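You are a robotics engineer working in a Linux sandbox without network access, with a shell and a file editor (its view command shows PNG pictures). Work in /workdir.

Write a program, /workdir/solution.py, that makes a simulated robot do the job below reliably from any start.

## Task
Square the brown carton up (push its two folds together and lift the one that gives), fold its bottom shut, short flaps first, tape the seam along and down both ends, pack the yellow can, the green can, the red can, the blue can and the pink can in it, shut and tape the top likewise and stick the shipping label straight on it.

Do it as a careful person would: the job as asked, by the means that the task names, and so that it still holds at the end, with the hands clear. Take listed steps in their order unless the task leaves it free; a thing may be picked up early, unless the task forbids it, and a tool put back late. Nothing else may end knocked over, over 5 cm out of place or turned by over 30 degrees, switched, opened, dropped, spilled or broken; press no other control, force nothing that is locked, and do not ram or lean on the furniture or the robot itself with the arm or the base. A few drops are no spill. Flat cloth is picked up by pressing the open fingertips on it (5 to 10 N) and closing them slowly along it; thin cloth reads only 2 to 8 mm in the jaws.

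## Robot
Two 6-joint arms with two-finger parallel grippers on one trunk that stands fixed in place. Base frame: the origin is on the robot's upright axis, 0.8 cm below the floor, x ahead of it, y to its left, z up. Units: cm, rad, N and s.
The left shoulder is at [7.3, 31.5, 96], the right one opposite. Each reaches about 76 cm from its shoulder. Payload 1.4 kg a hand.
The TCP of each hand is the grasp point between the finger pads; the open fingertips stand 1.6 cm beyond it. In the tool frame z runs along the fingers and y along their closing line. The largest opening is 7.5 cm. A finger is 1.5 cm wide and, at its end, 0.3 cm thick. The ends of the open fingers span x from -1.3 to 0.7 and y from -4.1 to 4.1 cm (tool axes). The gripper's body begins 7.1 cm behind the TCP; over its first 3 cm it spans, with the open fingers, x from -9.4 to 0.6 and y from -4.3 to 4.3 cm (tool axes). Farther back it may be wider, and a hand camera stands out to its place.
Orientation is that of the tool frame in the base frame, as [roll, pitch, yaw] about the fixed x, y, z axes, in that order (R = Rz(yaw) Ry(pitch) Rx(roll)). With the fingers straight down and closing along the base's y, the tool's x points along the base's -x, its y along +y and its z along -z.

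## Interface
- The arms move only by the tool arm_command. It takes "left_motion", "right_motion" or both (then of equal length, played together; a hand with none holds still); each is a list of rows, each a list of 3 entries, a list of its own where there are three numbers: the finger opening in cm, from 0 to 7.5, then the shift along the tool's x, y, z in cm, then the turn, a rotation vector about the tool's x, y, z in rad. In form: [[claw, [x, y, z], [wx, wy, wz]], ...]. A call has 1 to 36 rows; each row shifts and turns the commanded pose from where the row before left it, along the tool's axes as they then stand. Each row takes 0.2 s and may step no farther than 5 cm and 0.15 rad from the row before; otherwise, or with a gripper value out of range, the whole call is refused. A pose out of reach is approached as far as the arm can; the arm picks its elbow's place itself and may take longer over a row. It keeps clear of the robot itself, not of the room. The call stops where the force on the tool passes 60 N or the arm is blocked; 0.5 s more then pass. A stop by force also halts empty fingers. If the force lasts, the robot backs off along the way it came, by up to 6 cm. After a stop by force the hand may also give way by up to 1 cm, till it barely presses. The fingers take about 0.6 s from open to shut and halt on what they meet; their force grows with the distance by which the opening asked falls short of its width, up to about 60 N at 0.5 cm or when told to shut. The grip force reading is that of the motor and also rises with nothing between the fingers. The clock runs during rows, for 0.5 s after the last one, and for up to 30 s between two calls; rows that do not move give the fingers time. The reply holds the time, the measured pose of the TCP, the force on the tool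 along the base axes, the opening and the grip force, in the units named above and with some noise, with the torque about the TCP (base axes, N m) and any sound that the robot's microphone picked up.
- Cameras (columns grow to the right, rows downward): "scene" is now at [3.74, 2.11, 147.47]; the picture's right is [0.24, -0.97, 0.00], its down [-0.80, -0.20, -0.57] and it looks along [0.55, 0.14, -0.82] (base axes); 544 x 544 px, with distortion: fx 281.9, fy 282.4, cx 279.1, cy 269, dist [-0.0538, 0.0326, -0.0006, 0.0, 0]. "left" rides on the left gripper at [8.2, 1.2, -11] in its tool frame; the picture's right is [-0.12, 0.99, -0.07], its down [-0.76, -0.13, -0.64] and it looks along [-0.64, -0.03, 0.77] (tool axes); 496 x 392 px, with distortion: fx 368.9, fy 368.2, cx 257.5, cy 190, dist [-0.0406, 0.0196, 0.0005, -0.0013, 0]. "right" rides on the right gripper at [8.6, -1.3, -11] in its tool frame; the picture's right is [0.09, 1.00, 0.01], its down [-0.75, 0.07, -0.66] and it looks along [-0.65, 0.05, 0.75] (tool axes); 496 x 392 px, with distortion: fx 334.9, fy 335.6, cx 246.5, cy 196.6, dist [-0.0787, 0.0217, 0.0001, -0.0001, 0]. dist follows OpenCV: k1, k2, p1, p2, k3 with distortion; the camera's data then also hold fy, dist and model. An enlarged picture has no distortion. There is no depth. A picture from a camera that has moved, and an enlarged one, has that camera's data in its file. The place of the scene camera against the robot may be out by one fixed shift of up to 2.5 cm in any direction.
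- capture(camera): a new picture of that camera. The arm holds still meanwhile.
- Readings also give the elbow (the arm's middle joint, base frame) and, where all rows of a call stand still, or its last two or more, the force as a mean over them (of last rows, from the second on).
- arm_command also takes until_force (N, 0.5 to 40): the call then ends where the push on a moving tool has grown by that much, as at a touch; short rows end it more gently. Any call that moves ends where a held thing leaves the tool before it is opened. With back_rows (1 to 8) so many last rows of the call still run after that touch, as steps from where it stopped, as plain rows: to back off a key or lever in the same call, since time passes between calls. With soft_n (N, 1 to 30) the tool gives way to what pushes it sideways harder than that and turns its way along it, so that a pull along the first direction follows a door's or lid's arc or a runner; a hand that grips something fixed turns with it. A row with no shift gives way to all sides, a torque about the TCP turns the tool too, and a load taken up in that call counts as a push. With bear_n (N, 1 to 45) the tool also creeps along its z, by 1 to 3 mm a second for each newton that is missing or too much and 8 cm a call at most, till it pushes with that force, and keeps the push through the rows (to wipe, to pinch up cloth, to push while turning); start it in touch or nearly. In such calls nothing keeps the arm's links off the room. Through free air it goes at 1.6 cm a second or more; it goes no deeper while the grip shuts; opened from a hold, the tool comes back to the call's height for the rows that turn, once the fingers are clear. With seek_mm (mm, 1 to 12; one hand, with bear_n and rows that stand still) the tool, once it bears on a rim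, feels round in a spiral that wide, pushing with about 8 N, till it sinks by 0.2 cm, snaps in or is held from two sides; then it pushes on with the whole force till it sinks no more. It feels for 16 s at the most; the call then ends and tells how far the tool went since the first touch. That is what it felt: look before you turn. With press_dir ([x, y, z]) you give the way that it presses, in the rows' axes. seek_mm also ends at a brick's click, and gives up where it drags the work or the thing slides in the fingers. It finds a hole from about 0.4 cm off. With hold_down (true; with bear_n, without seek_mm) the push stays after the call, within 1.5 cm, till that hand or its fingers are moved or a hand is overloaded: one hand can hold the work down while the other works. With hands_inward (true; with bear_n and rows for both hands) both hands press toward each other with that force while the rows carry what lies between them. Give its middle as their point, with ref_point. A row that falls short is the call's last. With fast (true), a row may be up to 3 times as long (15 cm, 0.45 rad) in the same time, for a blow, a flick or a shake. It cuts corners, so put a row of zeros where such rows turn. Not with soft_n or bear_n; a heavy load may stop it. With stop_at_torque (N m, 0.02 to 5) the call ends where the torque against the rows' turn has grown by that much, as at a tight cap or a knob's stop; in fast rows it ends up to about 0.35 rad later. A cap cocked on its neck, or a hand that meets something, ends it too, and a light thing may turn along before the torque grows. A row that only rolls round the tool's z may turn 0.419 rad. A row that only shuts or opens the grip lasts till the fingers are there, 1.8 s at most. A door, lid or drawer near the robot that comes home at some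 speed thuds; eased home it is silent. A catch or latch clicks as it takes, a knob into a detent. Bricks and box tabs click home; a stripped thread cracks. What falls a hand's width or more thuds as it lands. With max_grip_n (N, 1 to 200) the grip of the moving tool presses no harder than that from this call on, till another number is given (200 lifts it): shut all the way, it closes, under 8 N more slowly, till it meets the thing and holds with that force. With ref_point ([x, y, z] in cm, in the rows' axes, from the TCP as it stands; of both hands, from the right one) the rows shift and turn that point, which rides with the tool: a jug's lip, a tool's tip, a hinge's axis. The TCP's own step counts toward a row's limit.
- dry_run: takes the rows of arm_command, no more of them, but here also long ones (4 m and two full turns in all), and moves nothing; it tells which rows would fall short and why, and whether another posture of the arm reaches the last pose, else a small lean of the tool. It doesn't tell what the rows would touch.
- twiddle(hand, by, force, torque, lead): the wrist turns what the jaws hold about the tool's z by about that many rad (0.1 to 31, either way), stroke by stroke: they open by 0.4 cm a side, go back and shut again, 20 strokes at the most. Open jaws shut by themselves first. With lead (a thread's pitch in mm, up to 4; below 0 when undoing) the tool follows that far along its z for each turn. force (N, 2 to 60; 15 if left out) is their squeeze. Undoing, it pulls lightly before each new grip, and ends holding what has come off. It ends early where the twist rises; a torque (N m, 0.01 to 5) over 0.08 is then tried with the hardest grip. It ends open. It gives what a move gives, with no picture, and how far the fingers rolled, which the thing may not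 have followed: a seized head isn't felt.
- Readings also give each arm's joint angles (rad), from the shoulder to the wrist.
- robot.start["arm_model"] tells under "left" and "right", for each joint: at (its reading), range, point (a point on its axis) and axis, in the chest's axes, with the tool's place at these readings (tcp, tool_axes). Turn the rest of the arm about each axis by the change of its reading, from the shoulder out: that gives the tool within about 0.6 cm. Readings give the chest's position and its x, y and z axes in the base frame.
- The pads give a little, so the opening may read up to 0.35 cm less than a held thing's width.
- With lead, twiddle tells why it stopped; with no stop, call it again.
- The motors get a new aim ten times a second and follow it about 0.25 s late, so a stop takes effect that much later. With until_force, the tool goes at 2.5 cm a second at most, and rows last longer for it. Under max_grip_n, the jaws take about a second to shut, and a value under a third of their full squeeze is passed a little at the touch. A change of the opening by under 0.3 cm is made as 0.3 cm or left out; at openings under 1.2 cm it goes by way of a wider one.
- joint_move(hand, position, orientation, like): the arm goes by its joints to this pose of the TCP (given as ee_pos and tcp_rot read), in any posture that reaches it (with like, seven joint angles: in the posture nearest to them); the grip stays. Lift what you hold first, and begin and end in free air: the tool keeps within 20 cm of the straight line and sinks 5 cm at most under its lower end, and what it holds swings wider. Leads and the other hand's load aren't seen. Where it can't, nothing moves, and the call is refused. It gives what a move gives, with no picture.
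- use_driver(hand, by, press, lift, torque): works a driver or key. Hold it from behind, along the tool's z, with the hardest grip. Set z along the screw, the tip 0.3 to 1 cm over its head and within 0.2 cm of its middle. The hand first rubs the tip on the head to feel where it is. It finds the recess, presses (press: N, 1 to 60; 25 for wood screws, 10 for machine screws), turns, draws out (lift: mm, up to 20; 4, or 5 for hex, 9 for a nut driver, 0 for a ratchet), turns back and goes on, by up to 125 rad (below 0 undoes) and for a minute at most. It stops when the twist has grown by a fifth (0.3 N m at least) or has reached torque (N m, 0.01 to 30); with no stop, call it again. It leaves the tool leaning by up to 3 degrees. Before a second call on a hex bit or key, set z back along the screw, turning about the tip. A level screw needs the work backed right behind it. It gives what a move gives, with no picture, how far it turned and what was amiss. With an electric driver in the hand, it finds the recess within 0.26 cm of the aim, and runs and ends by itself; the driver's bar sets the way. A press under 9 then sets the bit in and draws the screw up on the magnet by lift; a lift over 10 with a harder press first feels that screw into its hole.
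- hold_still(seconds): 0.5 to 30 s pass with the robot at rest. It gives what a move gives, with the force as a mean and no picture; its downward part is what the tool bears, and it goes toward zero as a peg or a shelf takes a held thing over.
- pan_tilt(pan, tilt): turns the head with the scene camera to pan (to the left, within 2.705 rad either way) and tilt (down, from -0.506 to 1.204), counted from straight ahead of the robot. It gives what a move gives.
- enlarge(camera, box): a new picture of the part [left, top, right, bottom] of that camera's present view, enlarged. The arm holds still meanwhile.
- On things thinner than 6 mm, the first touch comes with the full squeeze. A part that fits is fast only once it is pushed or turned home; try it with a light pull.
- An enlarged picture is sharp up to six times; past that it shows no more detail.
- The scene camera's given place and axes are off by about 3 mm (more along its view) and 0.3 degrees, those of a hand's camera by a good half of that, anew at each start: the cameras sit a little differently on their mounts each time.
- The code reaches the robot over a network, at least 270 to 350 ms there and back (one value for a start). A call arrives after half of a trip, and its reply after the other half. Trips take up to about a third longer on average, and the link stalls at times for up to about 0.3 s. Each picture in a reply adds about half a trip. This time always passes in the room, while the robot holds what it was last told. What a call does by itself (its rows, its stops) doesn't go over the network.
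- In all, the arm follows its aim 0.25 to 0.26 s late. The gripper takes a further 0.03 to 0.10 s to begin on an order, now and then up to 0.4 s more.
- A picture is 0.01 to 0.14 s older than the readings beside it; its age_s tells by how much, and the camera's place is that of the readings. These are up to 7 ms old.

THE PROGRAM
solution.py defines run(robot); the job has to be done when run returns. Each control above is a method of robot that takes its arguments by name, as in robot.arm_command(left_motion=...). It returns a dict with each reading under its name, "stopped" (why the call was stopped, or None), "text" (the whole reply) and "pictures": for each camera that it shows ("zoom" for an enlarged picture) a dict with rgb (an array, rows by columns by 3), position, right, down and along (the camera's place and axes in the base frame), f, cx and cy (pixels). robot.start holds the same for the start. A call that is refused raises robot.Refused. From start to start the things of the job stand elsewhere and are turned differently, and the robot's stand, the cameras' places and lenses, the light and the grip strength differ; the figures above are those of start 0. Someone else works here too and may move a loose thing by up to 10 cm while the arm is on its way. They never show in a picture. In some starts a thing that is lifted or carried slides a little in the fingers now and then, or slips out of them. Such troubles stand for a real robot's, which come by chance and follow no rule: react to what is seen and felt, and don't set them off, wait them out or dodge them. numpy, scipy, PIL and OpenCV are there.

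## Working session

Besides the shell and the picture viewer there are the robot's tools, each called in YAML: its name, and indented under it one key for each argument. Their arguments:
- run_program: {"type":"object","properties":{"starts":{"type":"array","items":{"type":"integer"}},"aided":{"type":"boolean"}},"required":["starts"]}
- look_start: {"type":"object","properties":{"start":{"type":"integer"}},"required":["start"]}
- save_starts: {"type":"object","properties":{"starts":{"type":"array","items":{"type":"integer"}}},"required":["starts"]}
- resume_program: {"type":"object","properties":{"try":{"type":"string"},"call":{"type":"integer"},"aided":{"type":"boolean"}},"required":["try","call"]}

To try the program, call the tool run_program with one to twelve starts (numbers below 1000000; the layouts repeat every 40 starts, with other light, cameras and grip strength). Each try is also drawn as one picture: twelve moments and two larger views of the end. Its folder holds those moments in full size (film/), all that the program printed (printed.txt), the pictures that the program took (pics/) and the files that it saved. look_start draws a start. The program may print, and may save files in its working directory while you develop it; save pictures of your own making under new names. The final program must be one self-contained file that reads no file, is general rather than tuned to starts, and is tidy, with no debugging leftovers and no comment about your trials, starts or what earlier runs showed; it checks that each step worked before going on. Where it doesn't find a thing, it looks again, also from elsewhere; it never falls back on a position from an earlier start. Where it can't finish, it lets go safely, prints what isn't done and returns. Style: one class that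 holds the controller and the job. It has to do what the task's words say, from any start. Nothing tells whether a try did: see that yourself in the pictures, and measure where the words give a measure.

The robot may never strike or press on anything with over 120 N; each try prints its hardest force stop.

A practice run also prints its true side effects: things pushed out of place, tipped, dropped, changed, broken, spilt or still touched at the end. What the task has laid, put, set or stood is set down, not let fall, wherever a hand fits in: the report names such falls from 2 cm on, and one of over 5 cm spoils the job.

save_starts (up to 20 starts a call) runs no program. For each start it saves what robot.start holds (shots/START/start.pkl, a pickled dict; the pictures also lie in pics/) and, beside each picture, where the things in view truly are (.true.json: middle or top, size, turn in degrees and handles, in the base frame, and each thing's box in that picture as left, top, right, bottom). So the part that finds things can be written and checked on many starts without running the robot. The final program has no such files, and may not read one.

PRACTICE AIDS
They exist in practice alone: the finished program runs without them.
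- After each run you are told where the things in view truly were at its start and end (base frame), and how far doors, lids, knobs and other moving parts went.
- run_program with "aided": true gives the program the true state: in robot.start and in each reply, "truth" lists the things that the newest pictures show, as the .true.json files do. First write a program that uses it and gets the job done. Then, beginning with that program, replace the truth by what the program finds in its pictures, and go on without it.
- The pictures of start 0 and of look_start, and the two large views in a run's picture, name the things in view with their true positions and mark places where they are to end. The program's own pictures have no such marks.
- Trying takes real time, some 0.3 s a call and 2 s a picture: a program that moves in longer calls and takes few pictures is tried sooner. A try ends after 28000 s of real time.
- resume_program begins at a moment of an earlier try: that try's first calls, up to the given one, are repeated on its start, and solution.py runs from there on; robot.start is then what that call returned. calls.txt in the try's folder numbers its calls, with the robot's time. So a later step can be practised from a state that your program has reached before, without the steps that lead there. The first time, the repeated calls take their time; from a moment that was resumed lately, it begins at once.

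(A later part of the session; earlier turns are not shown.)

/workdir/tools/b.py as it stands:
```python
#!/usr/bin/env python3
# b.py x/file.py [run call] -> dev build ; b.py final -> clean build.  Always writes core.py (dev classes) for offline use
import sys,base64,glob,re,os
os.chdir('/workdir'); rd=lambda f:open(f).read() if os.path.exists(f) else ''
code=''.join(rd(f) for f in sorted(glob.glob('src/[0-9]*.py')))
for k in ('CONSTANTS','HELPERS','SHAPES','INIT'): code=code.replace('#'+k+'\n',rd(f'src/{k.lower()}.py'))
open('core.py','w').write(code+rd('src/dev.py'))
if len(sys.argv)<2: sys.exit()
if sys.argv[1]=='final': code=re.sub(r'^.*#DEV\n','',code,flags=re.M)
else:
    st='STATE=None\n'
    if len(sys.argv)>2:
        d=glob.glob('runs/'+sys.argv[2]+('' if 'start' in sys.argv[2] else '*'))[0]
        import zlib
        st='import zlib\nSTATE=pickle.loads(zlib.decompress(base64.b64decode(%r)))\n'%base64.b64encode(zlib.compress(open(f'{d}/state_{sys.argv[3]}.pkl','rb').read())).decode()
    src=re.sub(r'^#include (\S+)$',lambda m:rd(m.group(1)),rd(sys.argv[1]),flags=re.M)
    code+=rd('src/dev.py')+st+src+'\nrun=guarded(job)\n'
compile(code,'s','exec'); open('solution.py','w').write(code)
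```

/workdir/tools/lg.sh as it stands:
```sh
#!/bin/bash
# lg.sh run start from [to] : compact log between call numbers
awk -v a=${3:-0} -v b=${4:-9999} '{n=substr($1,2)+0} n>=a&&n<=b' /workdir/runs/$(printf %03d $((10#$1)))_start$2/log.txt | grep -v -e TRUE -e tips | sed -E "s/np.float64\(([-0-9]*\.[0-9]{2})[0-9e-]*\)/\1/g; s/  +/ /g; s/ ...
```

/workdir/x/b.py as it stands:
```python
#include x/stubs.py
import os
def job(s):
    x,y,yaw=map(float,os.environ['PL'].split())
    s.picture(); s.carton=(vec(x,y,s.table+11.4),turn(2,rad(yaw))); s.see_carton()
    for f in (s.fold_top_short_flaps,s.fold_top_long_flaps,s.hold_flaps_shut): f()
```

```bash
cd /workdir && W=150 tools/lg.sh 142 422 305 345 | head -40; W=150 tools/lg.sh 142 414 140 170 | head -30
```

```text
[306] see carton [37.9 8.8 84.7 -18 90 0 0 0 0] 0.91 T ft1 lt-1 lw87 rt1
[310] in | l [43.5 2.8 77.6] lag [0.2 -0.5 0.7] F [-0 0 -1] w 5.13
[310] expect the yellow can does not go into the carton [0.2 -0.5 0.7]
[312] set | l [43.5 4.2 79.3] lag [-0.5 0.1 -0.5] F [-1 1 2] w 6.03
[313] CP pack_can green t 649.3
[315] see green can [43.6 49 77.5 0 0 2.64 8.46] 0.65 off [-0.1 0 0.2 0]
[318] gripped | l [43.3 48.8 78.6] lag [-0.3 -0.2 -0.4] F [-1 0 2] w 0.0
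[318] TROUBLE the fingers missed the green can
[326] SEARCH carton
[328] see carton [37.9 8.9 84.7 -17 91 -1 1 -1 1] 0.97 T rt1
[328] spill 0.02
[329] see carton [37.9 8.9 84.7 -18 91 -1 1 -1 1] 0.98 T rt1
[329] SEARCH green can
[331] see green can [48.1 56.2 77.5 0 0 2.64 8.46] 0.68 off [0 -0.6 0.2 0]
[331] spill 0.0
[331] CP pack_can green t 673.5
[333] see green can [48.7 56.2 77.5 0 0 2.64 8.46] 0.7 off [0.6 -0.6 0.2 0]
[336] gripped | l [48.7 56.1 78.4] lag [-0.1 -0.1 -0.3] F [-0 -0 2] w 5.1
[342] see green can [43.6 51.6 77.5 0 0 2.64 8.46] 0.64 off [-0.1 -0.9 0.2 0]
[345] gripped | l [43.6 51.7 78.6] lag [0 0.1 -0.3] F [-0 -0 0] w 5.16
[140] short [1.1 -0.3 0] [0.4 -0.3 0]
[141] short [1 -0.2 0] [0.3 -0.3 0]
[144] see carton [42.3 11.2 75.1 -90 2 0 0 0 0] 0.93 T lw2
[144] room 2.18 0.85
[144] CP room t 269.9
[147] see carton [42.3 11.4 75.1 -90 2 0 0 0 0] 0.97 T lw2
[148] expect a hand does not get down to its fold [-0.2 0.1 0.1] [-0.4 -0.2 0.2]
[148] level 74.75 {'left': -0.00, 'right': 0.00}
[151] seated | l [41.8 19.7 75.4] lag [-0.6 -2.2 0.7] F [0 -1 -0] w 0.0 | r [41.5 -11.1 77.4] lag [-0.7 2.8 1.4] F [0 -1 0] w 0.0
[151] TROUBLE the fingers miss the folds
[160] SEARCH carton
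[162] see carton [42.2 8.4 74.8 -89 2 0 0 0 0] 0.98 T 
[162] spill 0.0
[163] see carton [42.1 8.3 74.8 -89 2 0 0 0 0] 0.98 T 
[163] CP lay_carton_open t 302.9
[163] place [40 12 74.75] -90.0 {'yellow': 1.5}
[166] see carton [42.2 8.3 74.8 -89 2 0 0 0 0] 0.92 T lw2
[168] short [0.2 -0 0] [-0.2 0.6 -0]
[170] see carton [40.6 11 74.8 -90 2 0 0 0 0] 0.93 T lw2
[170] room 1.76 1.14
[170] CP room t 320.7
```

```bash
cd /workdir && python3 tools/b.py final && cp solution.py final_143.py && md5sum solution.py && ls runs | tail -2
```

```text
c203cc9bcc05480b3a3389a5be5f0126  solution.py
142_start424
142_start425
```

run_program:
  starts: [426,427,428,429,430,431,432,433,434,435,436,437]

```text
start 426: the program ran to its end; ended at 1429 s after 625 calls; force stops 0; side effects: none; picture: runs/143_start426/film.png
truly, at the start (base frame, cm): brown carton middle [44.9, -0.2, 74.1], turned -97.0 degrees; yellow can middle [63.5, -8.0, 78.3], turned 146.0 degrees; brown carton inside top [39.9, 0.4, 81.7], turned -97.0 degrees; green can middle [48.5, 16.7, 78.3], turned -80.0 degrees; red can middle [35.9, 21.0, 78.3], turned 96.0 degrees; blue can middle [63.1, 13.8, 78.3], turned -15.0 degrees; pink can middle [51.4, 28.9, 78.3], turned -38.0 degrees; shipping label middle [58.4, -33.6, 81.4], turned -102.0 degrees; brown carton back bottom flap middle [33.6, -13.9, 75.0], turned to 0.0 degrees (shut 90.0, open 0.0); brown carton back wall middle [42.9, -15.1, 75.0], turned to 178.0 degrees (shut 90.0, open 0.0); brown carton front bottom flap middle [35.6, 1.0, 74.1], turned to 0.0 degrees (shut 90.0, open 0.0); brown carton left bottom flap middle [36.3, 3.9, 74.7], turned to 0.0 degrees (shut 90.0, open 0.0); brown carton left wall middle [45.3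, 2.7, 74.7], turned to 2.0 degrees (shut 90.0, open 0.0); brown carton back top flap middle [52.2, -16.3, 75.0], turned to 0.0 degrees (shut 90.0, open 0.0); brown carton front top flap middle [54.2, -1.5, 74.1], turned to 0.0 degrees (shut 90.0, open 0.0); brown carton left top flap middle [54.2, 1.6, 74.7], turned to 0.0 degrees (shut 90.0, open 0.0)
truly, at the end (base frame, cm): brown carton middle [39.6, -7.7, 79.6], turned 164.0 degrees; pink can middle [37.6, 5.9, 79.0], turned 38.0 degrees; shipping label middle [40.1, -3.2, 85.4], turned -106.0 degrees; red tape gun middle [39.3, -47.9, 76.8], turned -116.0 degrees; label feeder middle [60.9, -34.2, 77.6], turned -103.0 degrees
truly, parts that move: brown carton back bottom flap turns from 90 (shut) to 0 (open) degrees: 0 at the start, -11.8 to 90.4 on the way, 90 at the end; brown carton back wall turns from 90 (shut) to 0 (open) degrees: 178 at the start, 45 to 178 on the way, 92.6 at the end; brown carton front bottom flap turns from 90 (shut) to 0 (open) degrees: 0 at the start, -12.6 to 90.4 on the way, 90 at the end; brown carton left bottom flap turns from 90 (shut) to 0 (open) degrees: 0 at the start, -0.7 to 163 on the way, 89.7 at the end; brown carton left wall turns from 90 (shut) to 0 (open) degrees: 2 at the start, 2 to 135 on the way, 87.4 at the end; brown carton back top flap turns from 90 (shut) to 0 (open) degrees: 0 at the start, -12.9 to 90.3 on the way, 90.2 at the end; brown carton front top flap turns from 90 (shut) to 0 (open) degrees: 0 at the start, -13.6 to 90.5 on the way, 90.2 at the end; brown carton left top flap turns from 90 (shut) to 0 (open) degrees: 0 at the start, -1.3 to 100.3 on the way, 89.9 at the end
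Trying again: a long flap does not fold.
The carton is packed, taped and labelled.

start 427: the program ran to its end; ended at 1414 s after 625 calls; force stops 0; side effects: none; picture: runs/143_start427/film.png
truly, at the start (base frame, cm): brown carton middle [46.6, -7.0, 74.2], turned -67.0 degrees; yellow can middle [36.9, 13.2, 78.8], turned -40.0 degrees; brown carton inside top [42.0, -8.9, 81.9], turned -67.0 degrees; green can middle [35.2, 26.0, 78.8], turned -24.0 degrees; red can middle [54.0, 25.0, 78.8], turned -5.0 degrees; blue can middle [66.6, 4.2, 78.8], turned 120.0 degrees; pink can middle [69.3, -7.8, 78.8], turned -137.0 degrees; shipping label middle [57.8, -38.7, 81.5], turned -127.0 degrees; brown carton left bottom flap middle [37.1, -7.7, 74.9], turned to 0.0 degrees (shut 90.0, open 0.0); brown carton front bottom flap middle [37.9, -10.7, 74.2], turned to 0.0 degrees (shut 90.0, open 0.0); brown carton left wall middle [45.4, -4.2, 74.9], turned to 2.0 degrees (shut 90.0, open 0.0); brown carton back bottom flap middle [43.9, -24.4, 75.1], turned to 0.0 degrees (shut 90.0, open 0.0); brown carton back wall middle [52.5, -20.7, 75.1], turned to 178.0 degrees (shut 90.0, open 0.0); brown carton left top flap middle [53.6, -0.7, 74.9], turned to 0.0 degrees (shut 90.0, open 0.0); brown carton front top flap middle [55.2, -3.3, 74.2], turned to 0.0 degrees (shut 90.0, open 0.0)
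truly, at the end (base frame, cm): brown carton middle [40.5, -7.4, 79.8], turned 166.0 degrees; pink can middle [38.3, 4.6, 79.5], turned 175.0 degrees; shipping label middle [40.9, -2.7, 85.5], turned -102.0 degrees; red tape gun middle [41.6, -43.3, 76.9], turned -69.0 degrees; label feeder middle [59.8, -40.3, 77.8], turned -127.0 degrees
truly, parts that move: brown carton left bottom flap turns from 90 (shut) to 0 (open) degrees: 0 at the start, -0.9 to 161.2 on the way, 89.7 at the end; brown carton front bottom flap turns from 90 (shut) to 0 (open) degrees: 0 at the start, -12.1 to 90.6 on the way, 90 at the end; brown carton left wall turns from 90 (shut) to 0 (open) degrees: 2 at the start, 2 to 135 on the way, 87.4 at the end; brown carton back bottom flap turns from 90 (shut) to 0 (open) degrees: 0 at the start, -13.6 to 90.4 on the way, 90 at the end; brown carton back wall turns from 90 (shut) to 0 (open) degrees: 178 at the start, 45 to 178 on the way, 92.6 at the end; brown carton left top flap turns from 90 (shut) to 0 (open) degrees: 0 at the start, -0.5 to 93.8 on the way, 89.9 at the end; brown carton front top flap turns from 90 (shut) to 0 (open) degrees: 0 at the start, -13.5 to 90.4 on the way, 90.2 at the end; brown carton back top flap turns from 90 (shut) to 0 (open) degrees: 0 at the start, -13.7 to 90.3 on the way, 90.2 at the end
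Trying again: the blue can is out of reach.
Trying again: the fingers miss the folds.
The carton is packed, taped and labelled.

start 428: the program ran to its end; ended at 1315 s after 588 calls; force stops 0; side effects: none; picture: runs/143_start428/film.png
truly, at the start (base frame, cm): yellow can middle [56.3, 20.6, 77.6], turned 149.0 degrees; brown carton inside top [43.4, -6.5, 80.9], turned -96.0 degrees; green can middle [42.2, 32.6, 77.6], turned -127.0 degrees; red can middle [63.7, 13.4, 77.6], turned -14.0 degrees; blue can middle [67.1, -2.8, 77.6], turned -79.0 degrees; pink can middle [36.5, 23.3, 77.6], turned -97.0 degrees; shipping label middle [55.8, -53.5, 80.6], turned -96.0 degrees; brown carton back bottom flap middle [37.5, -21.0, 74.2], turned to 0.0 degrees (shut 90.0, open 0.0); brown carton front bottom flap middle [39.0, -6.1, 73.3], turned to 0.0 degrees (shut 90.0, open 0.0); brown carton left bottom flap middle [39.7, -3.1, 73.9], turned to 0.0 degrees (shut 90.0, open 0.0); brown carton back wall middle [46.9, -21.9, 74.2], turned to 178.0 degrees (shut 90.0, open 0.0); brown carton left wall middle [48.6, -4.0, 73.9], turned to 2.0 degrees (shut 90.0, open 0.0); brown carton back top flap middle [56.2, -22.9, 74.2], turned to 0.0 degrees (shut 90.0, open 0.0); brown carton left top flap middle [57.6, -4.9, 73.9], turned to 0.0 degrees (shut 90.0, open 0.0); brown carton front top flap middle [57.7, -8.0, 73.3], turned to 0.0 degrees (shut 90.0, open 0.0)
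truly, at the end (base frame, cm): brown carton middle [41.8, -7.9, 78.8], turned 167.0 degrees; pink can middle [39.7, 4.9, 78.3], turned -110.0 degrees; shipping label middle [42.6, -3.7, 84.6], turned -102.0 degrees; red tape gun middle [38.8, -48.6, 76.0], turned -92.0 degrees; label feeder middle [58.4, -53.7, 76.8], turned -96.0 degrees
truly, parts that move: brown carton back bottom flap turns from 90 (shut) to 0 (open) degrees: 0 at the start, -13.5 to 90.5 on the way, 90 at the end; brown carton front bottom flap turns from 90 (shut) to 0 (open) degrees: 0 at the start, -12.5 to 90.5 on the way, 90 at the end; brown carton left bottom flap turns from 90 (shut) to 0 (open) degrees: 0 at the start, -0.7 to 161.6 on the way, 89.7 at the end; brown carton back wall turns from 90 (shut) to 0 (open) degrees: 178 at the start, 45 to 178 on the way, 92.6 at the end; brown carton left wall turns from 90 (shut) to 0 (open) degrees: 2 at the start, 2 to 135 on the way, 87.4 at the end; brown carton back top flap turns from 90 (shut) to 0 (open) degrees: 0 at the start, -13.3 to 90.3 on the way, 90.2 at the end; brown carton left top flap turns from 90 (shut) to 0 (open) degrees: 0 at the start, -1.2 to 97.8 on the way, 89.9 at the end; brown carton front top flap turns from 90 (shut) to 0 (open) degrees: 0 at the start, -13.1 to 90.5 on the way, 90.2 at the end
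Trying again: the red can slipped out of the hand.
Trying again: the tape gun slipped out of the hand.
The carton is packed, taped and labelled.

start 429: the program ran to its end; ended at 1228 s after 535 calls; force stops 0; side effects: none; picture: runs/143_start429/film.png
truly, at the start (base frame, cm): brown carton middle [42.1, -1.0, 73.9], turned -89.0 degrees; yellow can middle [50.2, 22.1, 77.9], turned -42.0 degrees; brown carton inside top [37.1, -1.1, 81.6], turned -89.0 degrees; green can middle [65.3, 19.4, 77.9], turned 119.0 degrees; red can middle [39.0, 26.8, 77.9], turned 146.0 degrees; blue can middle [33.0, 14.8, 77.9], turned -40.0 degrees; pink can middle [61.1, 34.7, 77.9], turned -178.0 degrees; brown carton left bottom flap middle [33.1, 1.9, 74.5], turned to 0.0 degrees (shut 90.0, open 0.0); brown carton front bottom flap middle [32.7, -1.1, 73.9], turned to 0.0 degrees (shut 90.0, open 0.0); brown carton back bottom flap middle [32.9, -16.1, 74.8], turned to 0.0 degrees (shut 90.0, open 0.0); brown carton left wall middle [42.0, 2.0, 74.5], turned to 2.0 degrees (shut 90.0, open 0.0); brown carton back wall middle [42.2, -16.0, 74.8], turned to 178.0 degrees (shut 90.0, open 0.0); brown carton left top flap middle [51.0, 2.1, 74.5], turned to 0.0 degrees (shut 90.0, open 0.0); brown carton front top flap middle [51.5, -1.0, 73.9], turned to 0.0 degrees (shut 90.0, open 0.0); brown carton back top flap middle [51.6, -15.9, 74.8], turned to 0.0 degrees (shut 90.0, open 0.0)
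truly, at the end (base frame, cm): brown carton middle [39.1, -7.5, 79.4], turned 166.0 degrees; pink can middle [37.2, 4.8, 78.6], turned 108.0 degrees; shipping label middle [39.2, -2.9, 85.2], turned -103.0 degrees; red tape gun middle [37.0, -43.7, 76.6], turned -81.0 degrees; label feeder middle [57.9, -45.0, 77.5], turned -86.0 degrees
truly, parts that move: brown carton left bottom flap turns from 90 (shut) to 0 (open) degrees: 0 at the start, -0.3 to 162.3 on the way, 89.7 at the end; brown carton front bottom flap turns from 90 (shut) to 0 (open) degrees: 0 at the start, -12.8 to 90.4 on the way, 90 at the end; brown carton back bottom flap turns from 90 (shut) to 0 (open) degrees: 0 at the start, -12.9 to 90.4 on the way, 90 at the end; brown carton left wall turns from 90 (shut) to 0 (open) degrees: 2 at the start, 2 to 135 on the way, 87.4 at the end; brown carton back wall turns from 90 (shut) to 0 (open) degrees: 178 at the start, 45 to 178 on the way, 92.6 at the end; brown carton left top flap turns from 90 (shut) to 0 (open) degrees: 0 at the start, -0.9 to 103.4 on the way, 89.9 at the end; brown carton front top flap turns from 90 (shut) to 0 (open) degrees: 0 at the start, -13.5 to 90.4 on the way, 90.2 at the end; brown carton back top flap turns from 90 (shut) to 0 (open) degrees: 0 at the start, -13.3 to 90.3 on the way, 90.2 at the end
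The carton is packed, taped and labelled.

start 430: the program ran to its end; ended at 1241 s after 555 calls; force stops 0; side effects: none; picture: runs/143_start430/film.png
truly, at the start (base frame, cm): yellow can middle [69.1, 6.7, 78.1], turned 80.0 degrees; brown carton inside top [39.7, 0.2, 81.3], turned -74.0 degrees; green can middle [45.9, 22.6, 78.1], turned 10.0 degrees; red can middle [70.5, 40.3, 78.1], turned -176.0 degrees; blue can middle [68.0, 16.7, 78.1], turned 101.0 degrees; pink can middle [53.9, 29.5, 78.1], turned -67.0 degrees; shipping label middle [59.9, -31.9, 81.0], turned -102.0 degrees; red tape gun middle [38.2, -36.4, 76.3], turned -76.0 degrees; brown carton right bottom flap middle [41.0, -18.2, 73.9], turned to -0.0 degrees (shut 90.0, open 0.0); brown carton back bottom flap middle [39.7, -15.4, 74.5], turned to 0.0 degrees (shut 90.0, open 0.0); label feeder middle [62.4, -32.5, 77.2], turned -102.0 degrees; brown carton back wall middle [48.7, -12.8, 74.5], turned to 178.0 degrees (shut 90.0, open 0.0)
truly, at the end (base frame, cm): brown carton middle [42.8, -7.4, 79.2], turned 168.0 degrees; pink can middle [40.8, 5.0, 78.8], turned -130.0 degrees; shipping label middle [43.5, -3.0, 84.9], turned -102.0 degrees; red tape gun middle [37.6, -37.4, 76.3], turned -75.0 degrees
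truly, parts that move: brown carton right bottom flap turns from 90 (shut) to 0 (open) degrees: -0 at the start, -6.9 to 160.5 on the way, 90 at the end; brown carton back bottom flap turns from 90 (shut) to 0 (open) degrees: 0 at the start, -12.9 to 90.5 on the way, 90 at the end; brown carton back wall turns from 90 (shut) to 0 (open) degrees: 178 at the start, 45 to 178 on the way, 92.6 at the end; brown carton left bottom flap turns from 90 (shut) to 0 (open) degrees: 0 at the start, -0.3 to 161 on the way, 89.7 at the end; brown carton left wall turns from 90 (shut) to 0 (open) degrees: 2 at the start, 2 to 135 on the way, 87.4 at the end; brown carton front bottom flap turns from 90 (shut) to 0 (open) degrees: 0 at the start, -13.5 to 90.5 on the way, 90 at the end; brown carton left top flap turns from 90 (shut) to 0 (open) degrees: 0 at the start, -0.9 to 95.2 on the way, 89.9 at the end; brown carton front top flap turns from 90 (shut) to 0 (open) degrees: 0 at the start, -13.2 to 90.3 on the way, 90.2 at the end
The carton is packed, taped and labelled.

start 431: the program ran to its end; ended at 1233 s after 540 calls; force stops 0; side effects: none; picture: runs/143_start431/film.png
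truly, at the start (base frame, cm): brown carton middle [49.5, 6.9, 73.2], turned -107.0 degrees; yellow can middle [33.8, 54.2, 77.6], turned 41.0 degrees; brown carton inside top [44.8, 8.4, 80.9], turned -107.0 degrees; green can middle [44.7, 25.8, 77.6], turned -41.0 degrees; red can middle [50.9, 36.0, 77.6], turned -129.0 degrees; blue can middle [61.6, 32.4, 77.6], turned 142.0 degrees; pink can middle [33.0, 37.6, 77.6], turned -6.0 degrees; shipping label middle [55.7, -29.6, 80.5], turned -70.0 degrees; red tape gun middle [33.0, -36.1, 75.9], turned -49.0 degrees; label feeder middle [58.1, -28.7, 76.8], turned -70.0 degrees; brown carton right bottom flap middle [35.5, -7.5, 73.5], turned to -0.0 degrees (shut 90.0, open 0.0); brown carton right wall middle [44.1, -10.3, 73.5], turned to 2.0 degrees (shut 90.0, open 0.0); brown carton back bottom flap middle [36.1, -4.6, 74.1], turned to 0.0 degrees (shut 90.0, open 0.0); brown carton back wall middle [45.0, -7.4, 74.1], turned to 178.0 degrees (shut 90.0, open 0.0); brown carton back top flap middle [54.0, -10.2, 74.1], turned to 0.0 degrees (shut 90.0, open 0.0)
truly, at the end (base frame, cm): brown carton middle [41.5, -7.1, 78.8], turned 162.0 degrees; pink can middle [40.4, 4.8, 78.3], turned -134.0 degrees; shipping label middle [43.5, -3.0, 84.6], turned -107.0 degrees; red tape gun middle [35.7, -36.2, 75.9], turned -54.0 degrees; label feeder middle [58.1, -28.7, 76.8], turned -70.0 degrees
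truly, parts that move: brown carton right bottom flap turns from 90 (shut) to 0 (open) degrees: -0 at the start, -6.7 to 160.8 on the way, 89.7 at the end; brown carton right wall turns from 90 (shut) to 0 (open) degrees: 2 at the start, 2 to 135 on the way, 87.4 at the end; brown carton back bottom flap turns from 90 (shut) to 0 (open) degrees: 0 at the start, -13.5 to 90.4 on the way, 90 at the end; brown carton back wall turns from 90 (shut) to 0 (open) degrees: 178 at the start, 45 to 178 on the way, 92.6 at the end; brown carton back top flap turns from 90 (shut) to 0 (open) degrees: 0 at the start, -13.1 to 90.3 on the way, 90.2 at the end; brown carton left bottom flap turns from 90 (shut) to 0 (open) degrees: 0 at the start, -0.6 to 161.5 on the way, 89.7 at the end; brown carton front bottom flap turns from 90 (shut) to 0 (open) degrees: 0 at the start, -11.7 to 90.4 on the way, 90 at the end; brown carton left wall turns from 90 (shut) to 0 (open) degrees: 2 at the start, 2 to 135 on the way, 87.4 at the end
Trying again: the blue can slipped out of the hand.
The carton is packed, taped and labelled.

start 432: the program ran to its end; ended at 1209 s after 552 calls; force stops 0; side effects: none; picture: runs/143_start432/film.png
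truly, at the start (base frame, cm): brown carton middle [47.3, 3.2, 74.1], turned -87.0 degrees; yellow can middle [58.7, 30.3, 78.5], turned 176.0 degrees; brown carton inside top [42.3, 3.0, 81.7], turned -87.0 degrees; green can middle [46.2, 35.5, 78.5], turned 113.0 degrees; red can middle [23.7, 23.0, 78.5], turned -61.0 degrees; blue can middle [37.2, 25.8, 78.5], turned 25.0 degrees; pink can middle [29.3, 32.5, 78.5], turned -78.0 degrees; shipping label middle [55.8, -42.4, 81.4], turned -62.0 degrees; brown carton back bottom flap middle [38.6, -12.2, 75.0], turned to 0.0 degrees (shut 90.0, open 0.0); brown carton front bottom flap middle [37.9, 2.8, 74.1], turned to 0.0 degrees (shut 90.0, open 0.0); brown carton left bottom flap middle [38.1, 5.8, 74.7], turned to 0.0 degrees (shut 90.0, open 0.0); brown carton back wall middle [48.0, -11.8, 75.0], turned to 178.0 degrees (shut 90.0, open 0.0); brown carton left wall middle [47.1, 6.2, 74.7], turned to 2.0 degrees (shut 90.0, open 0.0); brown carton back top flap middle [57.3, -11.3, 75.0], turned to 0.0 degrees (shut 90.0, open 0.0); brown carton front top flap middle [56.6, 3.6, 74.1], turned to 0.0 degrees (shut 90.0, open 0.0); brown carton left top flap middle [56.1, 6.6, 74.7], turned to 0.0 degrees (shut 90.0, open 0.0)
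truly, at the end (base frame, cm): brown carton middle [46.3, -3.9, 79.6], turned -156.0 degrees; pink can middle [37.2, 5.0, 79.2], turned -174.0 degrees; shipping label middle [43.8, -0.3, 85.5], turned -67.0 degrees; red tape gun middle [26.0, -35.8, 76.8], turned -103.0 degrees; label feeder middle [58.1, -41.3, 77.6], turned -62.0 degrees
truly, parts that move: brown carton back bottom flap turns from 90 (shut) to 0 (open) degrees: 0 at the start, -12.5 to 90.5 on the way, 90 at the end; brown carton front bottom flap turns from 90 (shut) to 0 (open) degrees: 0 at the start, -13.3 to 90.5 on the way, 90 at the end; brown carton left bottom flap turns from 90 (shut) to 0 (open) degrees: 0 at the start, -0.8 to 162.2 on the way, 89.7 at the end; brown carton back wall turns from 90 (shut) to 0 (open) degrees: 178 at the start, 45 to 178 on the way, 92.6 at the end; brown carton left wall turns from 90 (shut) to 0 (open) degrees: 2 at the start, 2 to 135 on the way, 87.4 at the end; brown carton back top flap turns from 90 (shut) to 0 (open) degrees: 0 at the start, -13.1 to 90.3 on the way, 90.2 at the end; brown carton front top flap turns from 90 (shut) to 0 (open) degrees: 0 at the start, -13.7 to 90.5 on the way, 90.2 at the end; brown carton left top flap turns from 90 (shut) to 0 (open) degrees: 0 at the start, -1 to 96.6 on the way, 89.9 at the end
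Trying again: the tape gun slipped out of the hand.
The carton is packed, taped and labelled.

start 433: the program ran to its end; ended at 1193 s after 524 calls; force stops 0; side effects: none; picture: runs/143_start433/film.png
truly, at the start (base frame, cm): brown carton middle [49.9, 10.6, 73.7], turned -111.0 degrees; yellow can middle [26.6, 45.1, 77.7], turned -16.0 degrees; brown carton inside top [45.3, 12.4, 81.4], turned -111.0 degrees; green can middle [39.6, 33.6, 77.7], turned 152.0 degrees; red can middle [48.0, 32.0, 77.7], turned 156.0 degrees; blue can middle [57.6, 42.0, 77.7], turned -100.0 degrees; pink can middle [37.7, 45.1, 77.7], turned 143.0 degrees; brown carton back bottom flap middle [35.7, 0.0, 74.6], turned to 0.0 degrees (shut 90.0, open 0.0); brown carton right bottom flap middle [35.0, -2.9, 74.0], turned to -0.0 degrees (shut 90.0, open 0.0); brown carton back wall middle [44.4, -3.4, 74.6], turned to 178.0 degrees (shut 90.0, open 0.0); brown carton front bottom flap middle [41.2, 14.0, 73.7], turned to 0.0 degrees (shut 90.0, open 0.0); brown carton left bottom flap middle [42.6, 16.7, 74.4], turned to 0.0 degrees (shut 90.0, open 0.0); brown carton left wall middle [51.0, 13.4, 74.4], turned to 2.0 degrees (shut 90.0, open 0.0); brown carton back top flap middle [53.2, -6.8, 74.6], turned to 0.0 degrees (shut 90.0, open 0.0); brown carton front top flap middle [58.7, 7.1, 73.7], turned to 0.0 degrees (shut 90.0, open 0.0); brown carton left top flap middle [59.4, 10.1, 74.4], turned to 0.0 degrees (shut 90.0, open 0.0)
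truly, at the end (base frame, cm): brown carton middle [39.7, -7.3, 79.3], turned 163.0 degrees; pink can middle [38.9, 5.2, 78.5], turned 46.0 degrees; shipping label middle [40.6, -2.8, 85.0], turned -106.0 degrees; red tape gun middle [36.2, -30.4, 76.4], turned -83.0 degrees
truly, parts that move: brown carton back bottom flap turns from 90 (shut) to 0 (open) degrees: 0 at the start, -14.4 to 90.4 on the way, 90 at the end; brown carton right bottom flap turns from 90 (shut) to 0 (open) degrees: -0 at the start, -7.6 to 161 on the way, 89.7 at the end; brown carton back wall turns from 90 (shut) to 0 (open) degrees: 178 at the start, 45 to 178 on the way, 92.6 at the end; brown carton front bottom flap turns from 90 (shut) to 0 (open) degrees: 0 at the start, -11.9 to 90.4 on the way, 90 at the end; brown carton left bottom flap turns from 90 (shut) to 0 (open) degrees: 0 at the start, -0.4 to 161.1 on the way, 89.7 at the end; brown carton left wall turns from 90 (shut) to 0 (open) degrees: 2 at the start, 2 to 135 on the way, 87.4 at the end; brown carton back top flap turns from 90 (shut) to 0 (open) degrees: 0 at the start, -13 to 90.3 on the way, 90.2 at the end; brown carton front top flap turns from 90 (shut) to 0 (open) degrees: 0 at the start, -13.2 to 90.3 on the way, 90.2 at the end
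The carton is packed, taped and labelled.

start 434: the program ran to its end; ended at 1352 s after 601 calls; force stops 0; side effects: none; picture: runs/143_start434/film.png
truly, at the start (base frame, cm): brown carton middle [49.6, 2.7, 74.3], turned -101.0 degrees; yellow can middle [38.7, 26.2, 78.8], turned 59.0 degrees; brown carton inside top [44.8, 3.6, 82.0], turned -101.0 degrees; green can middle [32.5, 11.0, 78.8], turned 117.0 degrees; red can middle [53.4, 22.3, 78.8], turned 38.0 degrees; blue can middle [67.9, 29.1, 78.8], turned 6.0 degrees; pink can middle [54.2, 36.7, 78.8], turned -136.0 degrees; brown carton back bottom flap middle [37.6, -10.3, 75.2], turned to 0.0 degrees (shut 90.0, open 0.0); brown carton front bottom flap middle [40.4, 4.5, 74.3], turned to 0.0 degrees (shut 90.0, open 0.0); brown carton left bottom flap middle [41.4, 7.4, 74.9], turned to 0.0 degrees (shut 90.0, open 0.0); brown carton back wall middle [46.8, -12.0, 75.2], turned to 178.0 degrees (shut 90.0, open 0.0); brown carton left wall middle [50.2, 5.7, 74.9], turned to 2.0 degrees (shut 90.0, open 0.0); brown carton back top flap middle [56.1, -13.8, 75.2], turned to 0.0 degrees (shut 90.0, open 0.0); brown carton front top flap middle [58.9, 1.0, 74.3], turned to 0.0 degrees (shut 90.0, open 0.0); brown carton left top flap middle [59.0, 4.0, 74.9], turned to 0.0 degrees (shut 90.0, open 0.0); red tape gun middle [31.6, -36.8, 77.0], turned -67.0 degrees
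truly, at the end (base frame, cm): brown carton middle [45.6, -4.0, 79.8], turned -156.0 degrees; pink can middle [36.7, 5.6, 79.5], turned 98.0 degrees; shipping label middle [43.0, 0.0, 85.6], turned -67.0 degrees; red tape gun middle [31.4, -37.2, 77.0], turned -67.0 degrees; label feeder middle [60.5, -44.2, 77.9], turned -76.0 degrees
truly, parts that move: brown carton back bottom flap turns from 90 (shut) to 0 (open) degrees: 0 at the start, -13 to 90.6 on the way, 90 at the end; brown carton front bottom flap turns from 90 (shut) to 0 (open) degrees: 0 at the start, -12.6 to 90.5 on the way, 90 at the end; brown carton left bottom flap turns from 90 (shut) to 0 (open) degrees: 0 at the start, -0.2 to 162 on the way, 89.7 at the end; brown carton back wall turns from 90 (shut) to 0 (open) degrees: 178 at the start, 45 to 178 on the way, 92.6 at the end; brown carton left wall turns from 90 (shut) to 0 (open) degrees: 2 at the start, 2 to 135 on the way, 87.4 at the end; brown carton back top flap turns from 90 (shut) to 0 (open) degrees: 0 at the start, -13.5 to 90.3 on the way, 90.2 at the end; brown carton front top flap turns from 90 (shut) to 0 (open) degrees: 0 at the start, -12.9 to 90.3 on the way, 90.2 at the end; brown carton left top flap turns from 90 (shut) to 0 (open) degrees: 0 at the start, -1.2 to 94.7 on the way, 89.9 at the end
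Trying again: the red can slipped out of the hand.
Trying again: the blue can slipped out of the hand.
The carton is packed, taped and labelled.

start 435: the program ran to its end; ended at 1241 s after 542 calls; force stops 0; side effects: none; picture: runs/143_start435/film.png
truly, at the start (base frame, cm): brown carton middle [40.1, 9.3, 74.4], turned -67.0 degrees; yellow can middle [50.4, 24.6, 78.5], turned 20.0 degrees; brown carton inside top [35.6, 7.3, 82.1], turned -67.0 degrees; green can middle [47.6, 34.3, 78.5], turned 143.0 degrees; red can middle [61.3, 34.0, 78.5], turned 95.0 degrees; blue can middle [40.8, 38.1, 78.5], turned 172.0 degrees; pink can middle [51.1, 44.8, 78.5], turned -153.0 degrees; shipping label middle [59.1, -46.2, 81.7], turned -87.0 degrees; brown carton front bottom flap middle [31.5, 5.6, 74.4], turned to 0.0 degrees (shut 90.0, open 0.0); brown carton left bottom flap middle [30.7, 8.5, 75.0], turned to 0.0 degrees (shut 90.0, open 0.0); brown carton back bottom flap middle [37.4, -8.2, 75.3], turned to 0.0 degrees (shut 90.0, open 0.0); brown carton left wall middle [39.0, 12.0, 75.0], turned to 2.0 degrees (shut 90.0, open 0.0); brown carton back wall middle [46.0, -4.5, 75.3], turned to 178.0 degrees (shut 90.0, open 0.0); brown carton left top flap middle [47.2, 15.6, 75.0], turned to 0.0 degrees (shut 90.0, open 0.0); brown carton front top flap middle [48.8, 12.9, 74.4], turned to 0.0 degrees (shut 90.0, open 0.0); brown carton back top flap middle [54.6, -0.8, 75.3], turned to 0.0 degrees (shut 90.0, open 0.0)
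truly, at the end (base frame, cm): brown carton middle [40.6, -7.4, 80.0], turned 165.0 degrees; pink can middle [39.3, 5.2, 79.2], turned 103.0 degrees; shipping label middle [41.2, -3.1, 85.8], turned -104.0 degrees; red tape gun middle [44.0, -45.1, 77.1], turned -91.0 degrees; label feeder middle [61.7, -46.1, 78.0], turned -87.0 degrees
truly, parts that move: brown carton front bottom flap turns from 90 (shut) to 0 (open) degrees: 0 at the start, -13.2 to 90.5 on the way, 90 at the end; brown carton left bottom flap turns from 90 (shut) to 0 (open) degrees: 0 at the start, -0.8 to 161.4 on the way, 89.7 at the end; brown carton back bottom flap turns from 90 (shut) to 0 (open) degrees: 0 at the start, -13.2 to 90.5 on the way, 90 at the end; brown carton left wall turns from 90 (shut) to 0 (open) degrees: 2 at the start, 2 to 135 on the way, 87.4 at the end; brown carton back wall turns from 90 (shut) to 0 (open) degrees: 178 at the start, 45 to 178 on the way, 92.6 at the end; brown carton left top flap turns from 90 (shut) to 0 (open) degrees: 0 at the start, -0.8 to 101 on the way, 89.9 at the end; brown carton front top flap turns from 90 (shut) to 0 (open) degrees: 0 at the start, -12.9 to 90.6 on the way, 90.2 at the end; brown carton back top flap turns from 90 (shut) to 0 (open) degrees: 0 at the start, -13.4 to 90.3 on the way, 90.2 at the end
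Trying again: the blue can slipped out of the hand.
The carton is packed, taped and labelled.

start 436: the program ran to its end; ended at 1393 s after 605 calls; force stops 0; side effects: none; picture: runs/143_start436/film.png
truly, at the start (base frame, cm): brown carton middle [40.1, 2.5, 73.3], turned -102.0 degrees; yellow can middle [60.1, 0.9, 77.3], turned -137.0 degrees; brown carton inside top [35.3, 3.6, 81.0], turned -102.0 degrees; green can middle [62.1, 16.2, 77.3], turned 105.0 degrees; red can middle [27.7, 32.4, 77.3], turned -5.0 degrees; blue can middle [44.2, 21.0, 77.3], turned 87.0 degrees; pink can middle [54.8, 25.1, 77.3], turned -163.0 degrees; shipping label middle [51.8, -31.5, 80.7], turned -103.0 degrees; red tape gun middle [37.3, -43.7, 76.1], turned -79.0 degrees; brown carton left bottom flap middle [32.0, 7.3, 74.0], turned to 0.0 degrees (shut 90.0, open 0.0); brown carton front bottom flap middle [31.0, 4.5, 73.3], turned to 0.0 degrees (shut 90.0, open 0.0); brown carton left wall middle [40.8, 5.5, 74.0], turned to 2.0 degrees (shut 90.0, open 0.0); label feeder middle [54.4, -32.0, 76.9], turned -103.0 degrees; brown carton right wall middle [36.4, -15.1, 73.6], turned to 2.0 degrees (shut 90.0, open 0.0); brown carton right bottom flap middle [27.6, -13.2, 73.6], turned to -0.0 degrees (shut 90.0, open 0.0); brown carton right top flap middle [45.2, -16.9, 73.6], turned to -0.0 degrees (shut 90.0, open 0.0)
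truly, at the end (base frame, cm): brown carton middle [40.6, -7.7, 78.9], turned 168.0 degrees; pink can middle [38.2, 4.8, 78.0], turned 125.0 degrees; shipping label middle [40.9, -3.4, 84.7], turned -101.0 degrees; red tape gun middle [36.9, -44.3, 76.1], turned -78.0 degrees; label feeder middle [54.4, -32.0, 76.9], turned -103.0 degrees
truly, parts that move: brown carton left bottom flap turns from 90 (shut) to 0 (open) degrees: 0 at the start, -0.3 to 161.6 on the way, 89.7 at the end; brown carton front bottom flap turns from 90 (shut) to 0 (open) degrees: 0 at the start, -12.1 to 90.5 on the way, 90 at the end; brown carton left wall turns from 90 (shut) to 0 (open) degrees: 2 at the start, 2 to 135 on the way, 87.4 at the end; brown carton right wall turns from 90 (shut) to 0 (open) degrees: 2 at the start, 2 to 135 on the way, 87.4 at the end; brown carton right bottom flap turns from 90 (shut) to 0 (open) degrees: -0 at the start, -7.1 to 161.1 on the way, 89.7 at the end; brown carton right top flap turns from 90 (shut) to 0 (open) degrees: -0 at the start, -0.1 to 104.1 on the way, 89.9 at the end; brown carton back wall turns from 90 (shut) to 0 (open) degrees: 178 at the start, 45 to 178 on the way, 92.6 at the end; brown carton back bottom flap turns from 90 (shut) to 0 (open) degrees: 0 at the start, -13.2 to 90.5 on the way, 90 at the end
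Trying again: the blue can slipped out of the hand.
Trying again: the green can slipped out of the hand.
The carton is packed, taped and labelled.

start 437: the program ran to its end; ended at 1228 s after 539 calls; force stops 0; side effects: none; picture: runs/143_start437/film.png
truly, at the start (base frame, cm): brown carton middle [48.6, 14.2, 74.5], turned -75.0 degrees; yellow can middle [42.2, 32.5, 78.6], turned 170.0 degrees; brown carton inside top [43.8, 13.0, 82.2], turned -75.0 degrees; green can middle [47.3, 44.3, 78.6], turned -36.0 degrees; red can middle [55.8, 44.3, 78.6], turned -98.0 degrees; blue can middle [57.2, 35.6, 78.6], turned 27.0 degrees; pink can middle [67.5, 47.8, 78.6], turned -74.0 degrees; shipping label middle [62.2, -17.8, 81.8], turned -62.0 degrees; red tape gun middle [46.7, -32.6, 77.2], turned -64.0 degrees; brown carton right bottom flap middle [44.4, -5.4, 74.7], turned to -0.0 degrees (shut 90.0, open 0.0); label feeder middle [64.5, -16.6, 78.1], turned -62.0 degrees; brown carton back bottom flap middle [43.3, -2.6, 75.4], turned to 0.0 degrees (shut 90.0, open 0.0); brown carton right wall middle [53.1, -3.2, 74.7], turned to 2.0 degrees (shut 90.0, open 0.0); brown carton back wall middle [52.3, -0.3, 75.4], turned to 178.0 degrees (shut 90.0, open 0.0); brown carton back top flap middle [61.4, 2.1, 75.4], turned to 0.0 degrees (shut 90.0, open 0.0); brown carton front bottom flap middle [39.5, 11.9, 74.5], turned to 0.0 degrees (shut 90.0, open 0.0)
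truly, at the end (base frame, cm): brown carton middle [42.2, -7.6, 80.0], turned 169.0 degrees; pink can middle [39.6, 4.7, 79.3], turned -136.0 degrees; shipping label middle [42.2, -3.0, 85.8], turned -100.0 degrees; red tape gun middle [46.4, -33.3, 77.2], turned -64.0 degrees
truly, parts that move: brown carton right bottom flap turns from 90 (shut) to 0 (open) degrees: -0 at the start, -6.8 to 160.4 on the way, 90 at the end; brown carton back bottom flap turns from 90 (shut) to 0 (open) degrees: 0 at the start, -12.8 to 90.5 on the way, 90 at the end; brown carton right wall turns from 90 (shut) to 0 (open) degrees: 2 at the start, 2 to 135 on the way, 87.4 at the end; brown carton back wall turns from 90 (shut) to 0 (open) degrees: 178 at the start, 45 to 178 on the way, 92.6 at the end; brown carton back top flap turns from 90 (shut) to 0 (open) degrees: 0 at the start, -12.4 to 90.3 on the way, 90.2 at the end; brown carton front bottom flap turns from 90 (shut) to 0 (open) degrees: 0 at the start, -12.6 to 90.5 on the way, 90 at the end; brown carton left wall turns from 90 (shut) to 0 (open) degrees: 2 at the start, 2 to 135 on the way, 87.4 at the end; brown carton front top flap turns from 90 (shut) to 0 (open) degrees: 0 at the start, -13.3 to 90.3 on the way, 90.2 at the end
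The carton is packed, taped and labelled.
```

```bash
cd /workdir; cat tools/ends.py | cut -c1-220; ls runs/143_start426 | head; ls runs/143_start426/pics | grep -v json | tr '\n' ' ' | cut -c1-2400; echo; ls runs/143_start426/film; rm -f /tmp/m.jpg; python3 tools/ends.py 143 | cut -c1-200
```

```text
import sys,glob,cv2,numpy as np
ims=[]
for d in sorted(glob.glob('/workdir/runs/%s_start*'%sys.argv[1])):
    f=sorted(glob.glob(d+'/pics/*.png')+glob.glob(d+'/pics/*.jpg'))[-1]; im=cv2.resize(cv2.imread(f),(400,400),interpolation=cv2.INTER_AREA); cv2.putText(im,d.split('start')[-1],(5,25),0,.9,(0,0,255),2); ims.append(im)
ims+=[ims[0]*0]*(-len(ims)%4)
cv2.imwrite('/tmp/m.jpg',np.vstack([np.hstack(ims[i:i+4]) for i in range(0,len(ims),4)]))
calls.txt
film
film.png
pics
printed.txt
solution.py
000_left.png 000_right.png 000_scene.png 005_scene.png 006_zoom.png 008_left.png 011_left.png 013_left.png 016_left.png 018_left.png 021_left.png 023_left.png 026_zoom.png 028_zoom.png 031_zoom.png 033_zoom.png 036_zoom.png 038_zoom.png 041_zoom.png 043_zoom.png 046_zoom.png 049_zoom.png 053_right.png 056_right.png 058_right.png 061_right.png 063_right.png 066_right.png 068_right.png 071_zoom.png 073_zoom.png 075_zoom.png 078_zoom.png 081_zoom.png 083_zoom.png 086_zoom.png 088_zoom.png 090_zoom.png 093_zoom.png 095_scene.png 099_scene.png 100_zoom.png 101_zoom.png 102_zoom.png 103_zoom.png 104_scene.png 105_zoom.png 106_scene.png 107_zoom.png 108_zoom.png 109_zoom.png 110_scene.png 111_zoom.png 112_scene.png 113_zoom.png 114_scene.png 115_zoom.png 116_zoom.png 117_scene.png 118_zoom.png 119_scene.png 120_zoom.png 121_zoom.png 122_zoom.png 123_zoom.png 124_zoom.png 125_zoom.png 127_left.png 138_left.png 149_left.png 162_zoom.png 168_zoom.png 172_zoom.png 185_zoom.png 188_zoom.png 196_zoom.png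 200_zoom.png 207_zoom.png 211_zoom.png 218_zoom.png 222_zoom.png 232_zoom.png 236_zoom.png 240_zoom.png 243_zoom.png 246_zoom.png 251_zoom.png 257_zoom.png 261_zoom.png 271_zoom.png 281_zoom.png 283_right.png 289_zoom.png 291_zoom.png 293_zoom.png 329_right.png 332_zoom.png 340_zoom.png 343_zoom.png 349_zoom.png 353_right.png 364_left.png 374_left.png 380_zoom.png 388_left.png 394_zoom.png 402_left.png 408_zoom.png 415_left.png 425_left.png 434_left.png 441_zoom.png 448_left.png 454_zoom.png 463_zoom.png 468_zoom.png 471_zoom.png 476_zoom.png 481_zoom.png 490_zoom.png 497_zoom.png 505_zoom.png 508_zoom.png 530_scene.png 531_zoom.png 532_zoom.png 533_zoom.png 534_zoom.png 537_zoom.png 541_zoom.png 545_zoom.png 555_zoom.png 560_zoom.png 565_zoom.png 568_zoom.png 579_zoom.png 583_zoom.png 589_zoom.png 592_zoom.png 600_zoom.png 603_right.png 608_zoom.png 610_zoom.png 612_zoom.png 644_right.png 647_zoom.png 649_zoom.png 653_zoom.png 655_zoom.png 683_zoom.png 

00_0s.png
01_53s.png
02_106s.png
03_159s.png
04_222s.png
05_351s.png
06_513s.png
07_637s.png
08_790s.png
09_1027s.png
10_1217s.png
11_1429s.png
```

View /tmp/m.jpg

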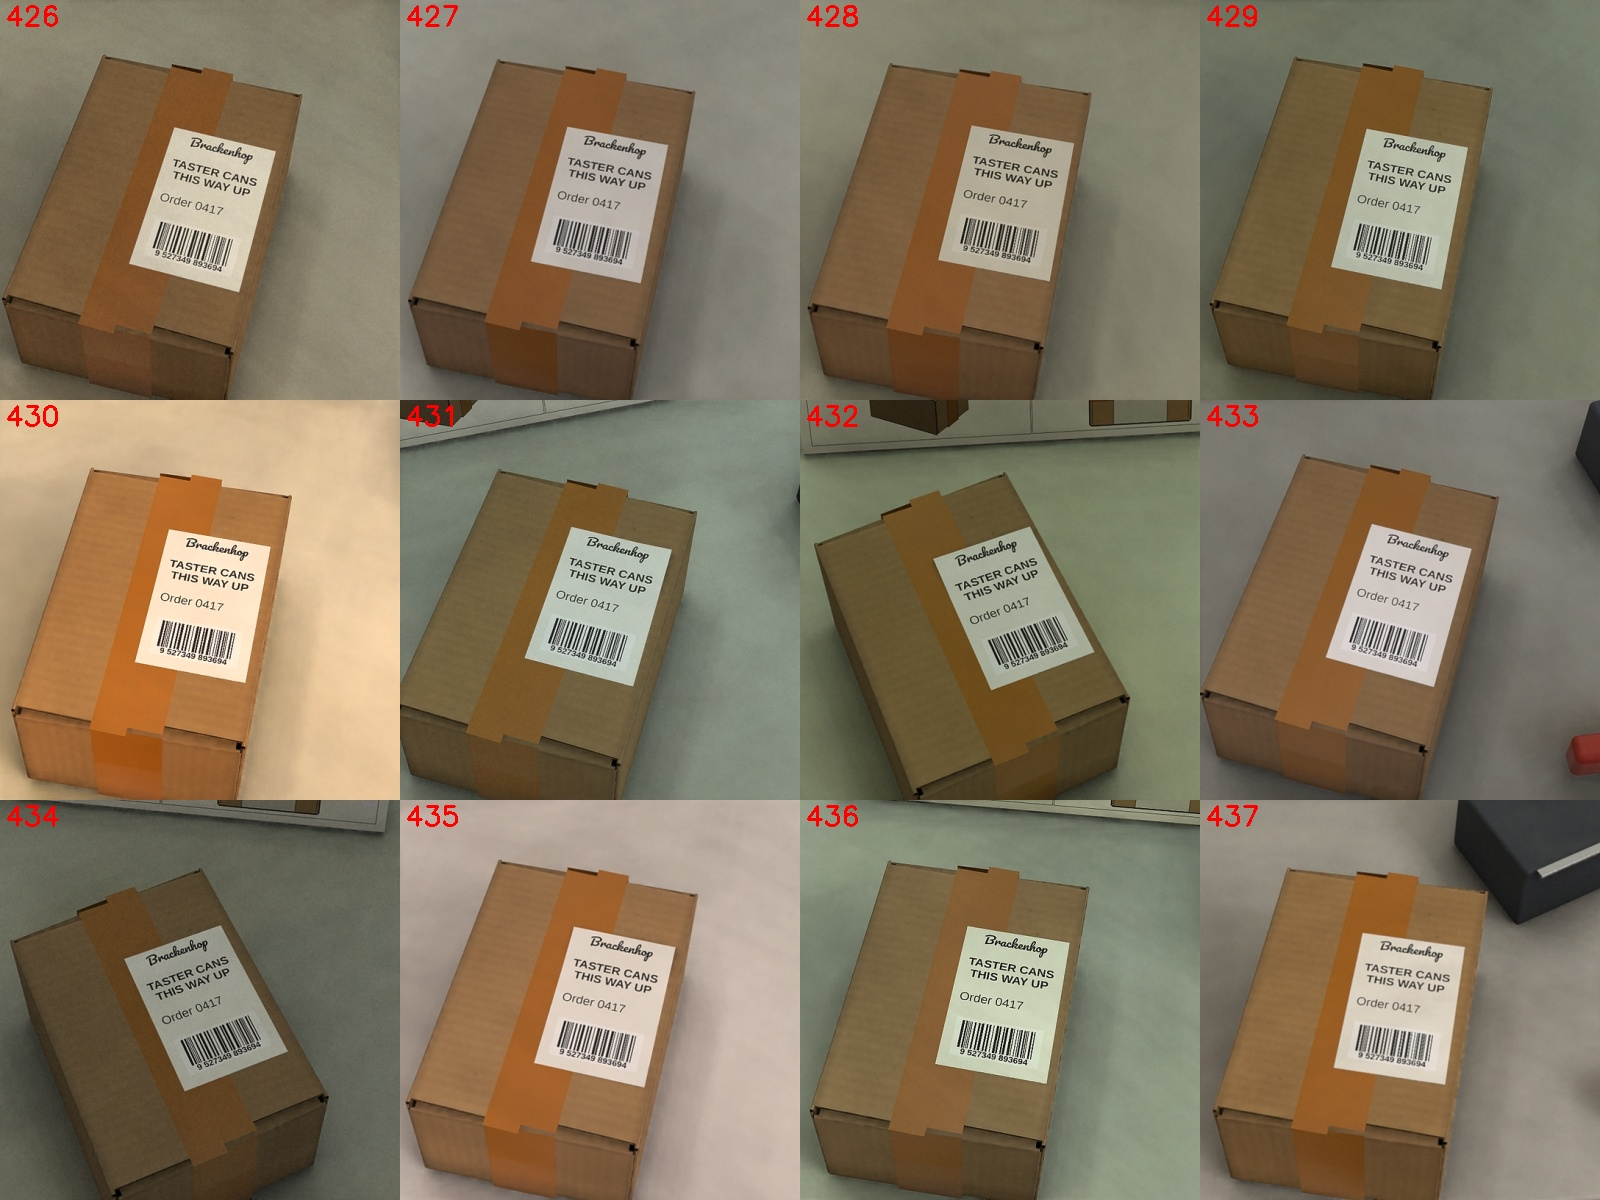

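```bash
cd /workdir && cat > tools/mids.py <<'E'
import sys,glob,os,cv2,numpy as np
def tile(f,t):
    im=cv2.resize(cv2.imread(f),(380,380),interpolation=cv2.INTER_AREA); cv2.putText(im,t,(5,25),0,.9,(0,0,255),2); return im
def sheet(ims,f):
    ims+=[ims[0]*0]*(-len(ims)%4); cv2.imwrite(f,np.vstack([np.hstack(ims[i:i+4]) for i in range(0,len(ims),4)]))
A,B=[],[]
for d in sorted(glob.glob('/workdir/runs/%s_start*'%sys.argv[1])):
    F=sorted(glob.glob(d+'/pics/*.png')); n=[int(os.path.basename(f)[:3]) for f in F]; t=d.split('start')[-1]
    k=max(i for i,f in enumerate(F) if 'left' in f); A.append(tile([f for f in F[k:] if 'zoom' in f][1],t))
    k=min(i for i,f in enumerate(F) if i and 'right' in f and n[i]-n[i-1]>=25); B.append(tile([f for f in F[k:] if 'zoom' in f][0],t))
sheet(A,'/tmp/a.jpg'); sheet(B,'/tmp/b.jpg')
E
rm -f /tmp/a.jpg /tmp/b.jpg; python3 tools/mids.py 143; md5sum solution.py final_143.py runs/143_start437/solution.py
```

```text
c203cc9bcc05480b3a3389a5be5f0126  solution.py
c203cc9bcc05480b3a3389a5be5f0126  final_143.py
c203cc9bcc05480b3a3389a5be5f0126  runs/143_start437/solution.py
```

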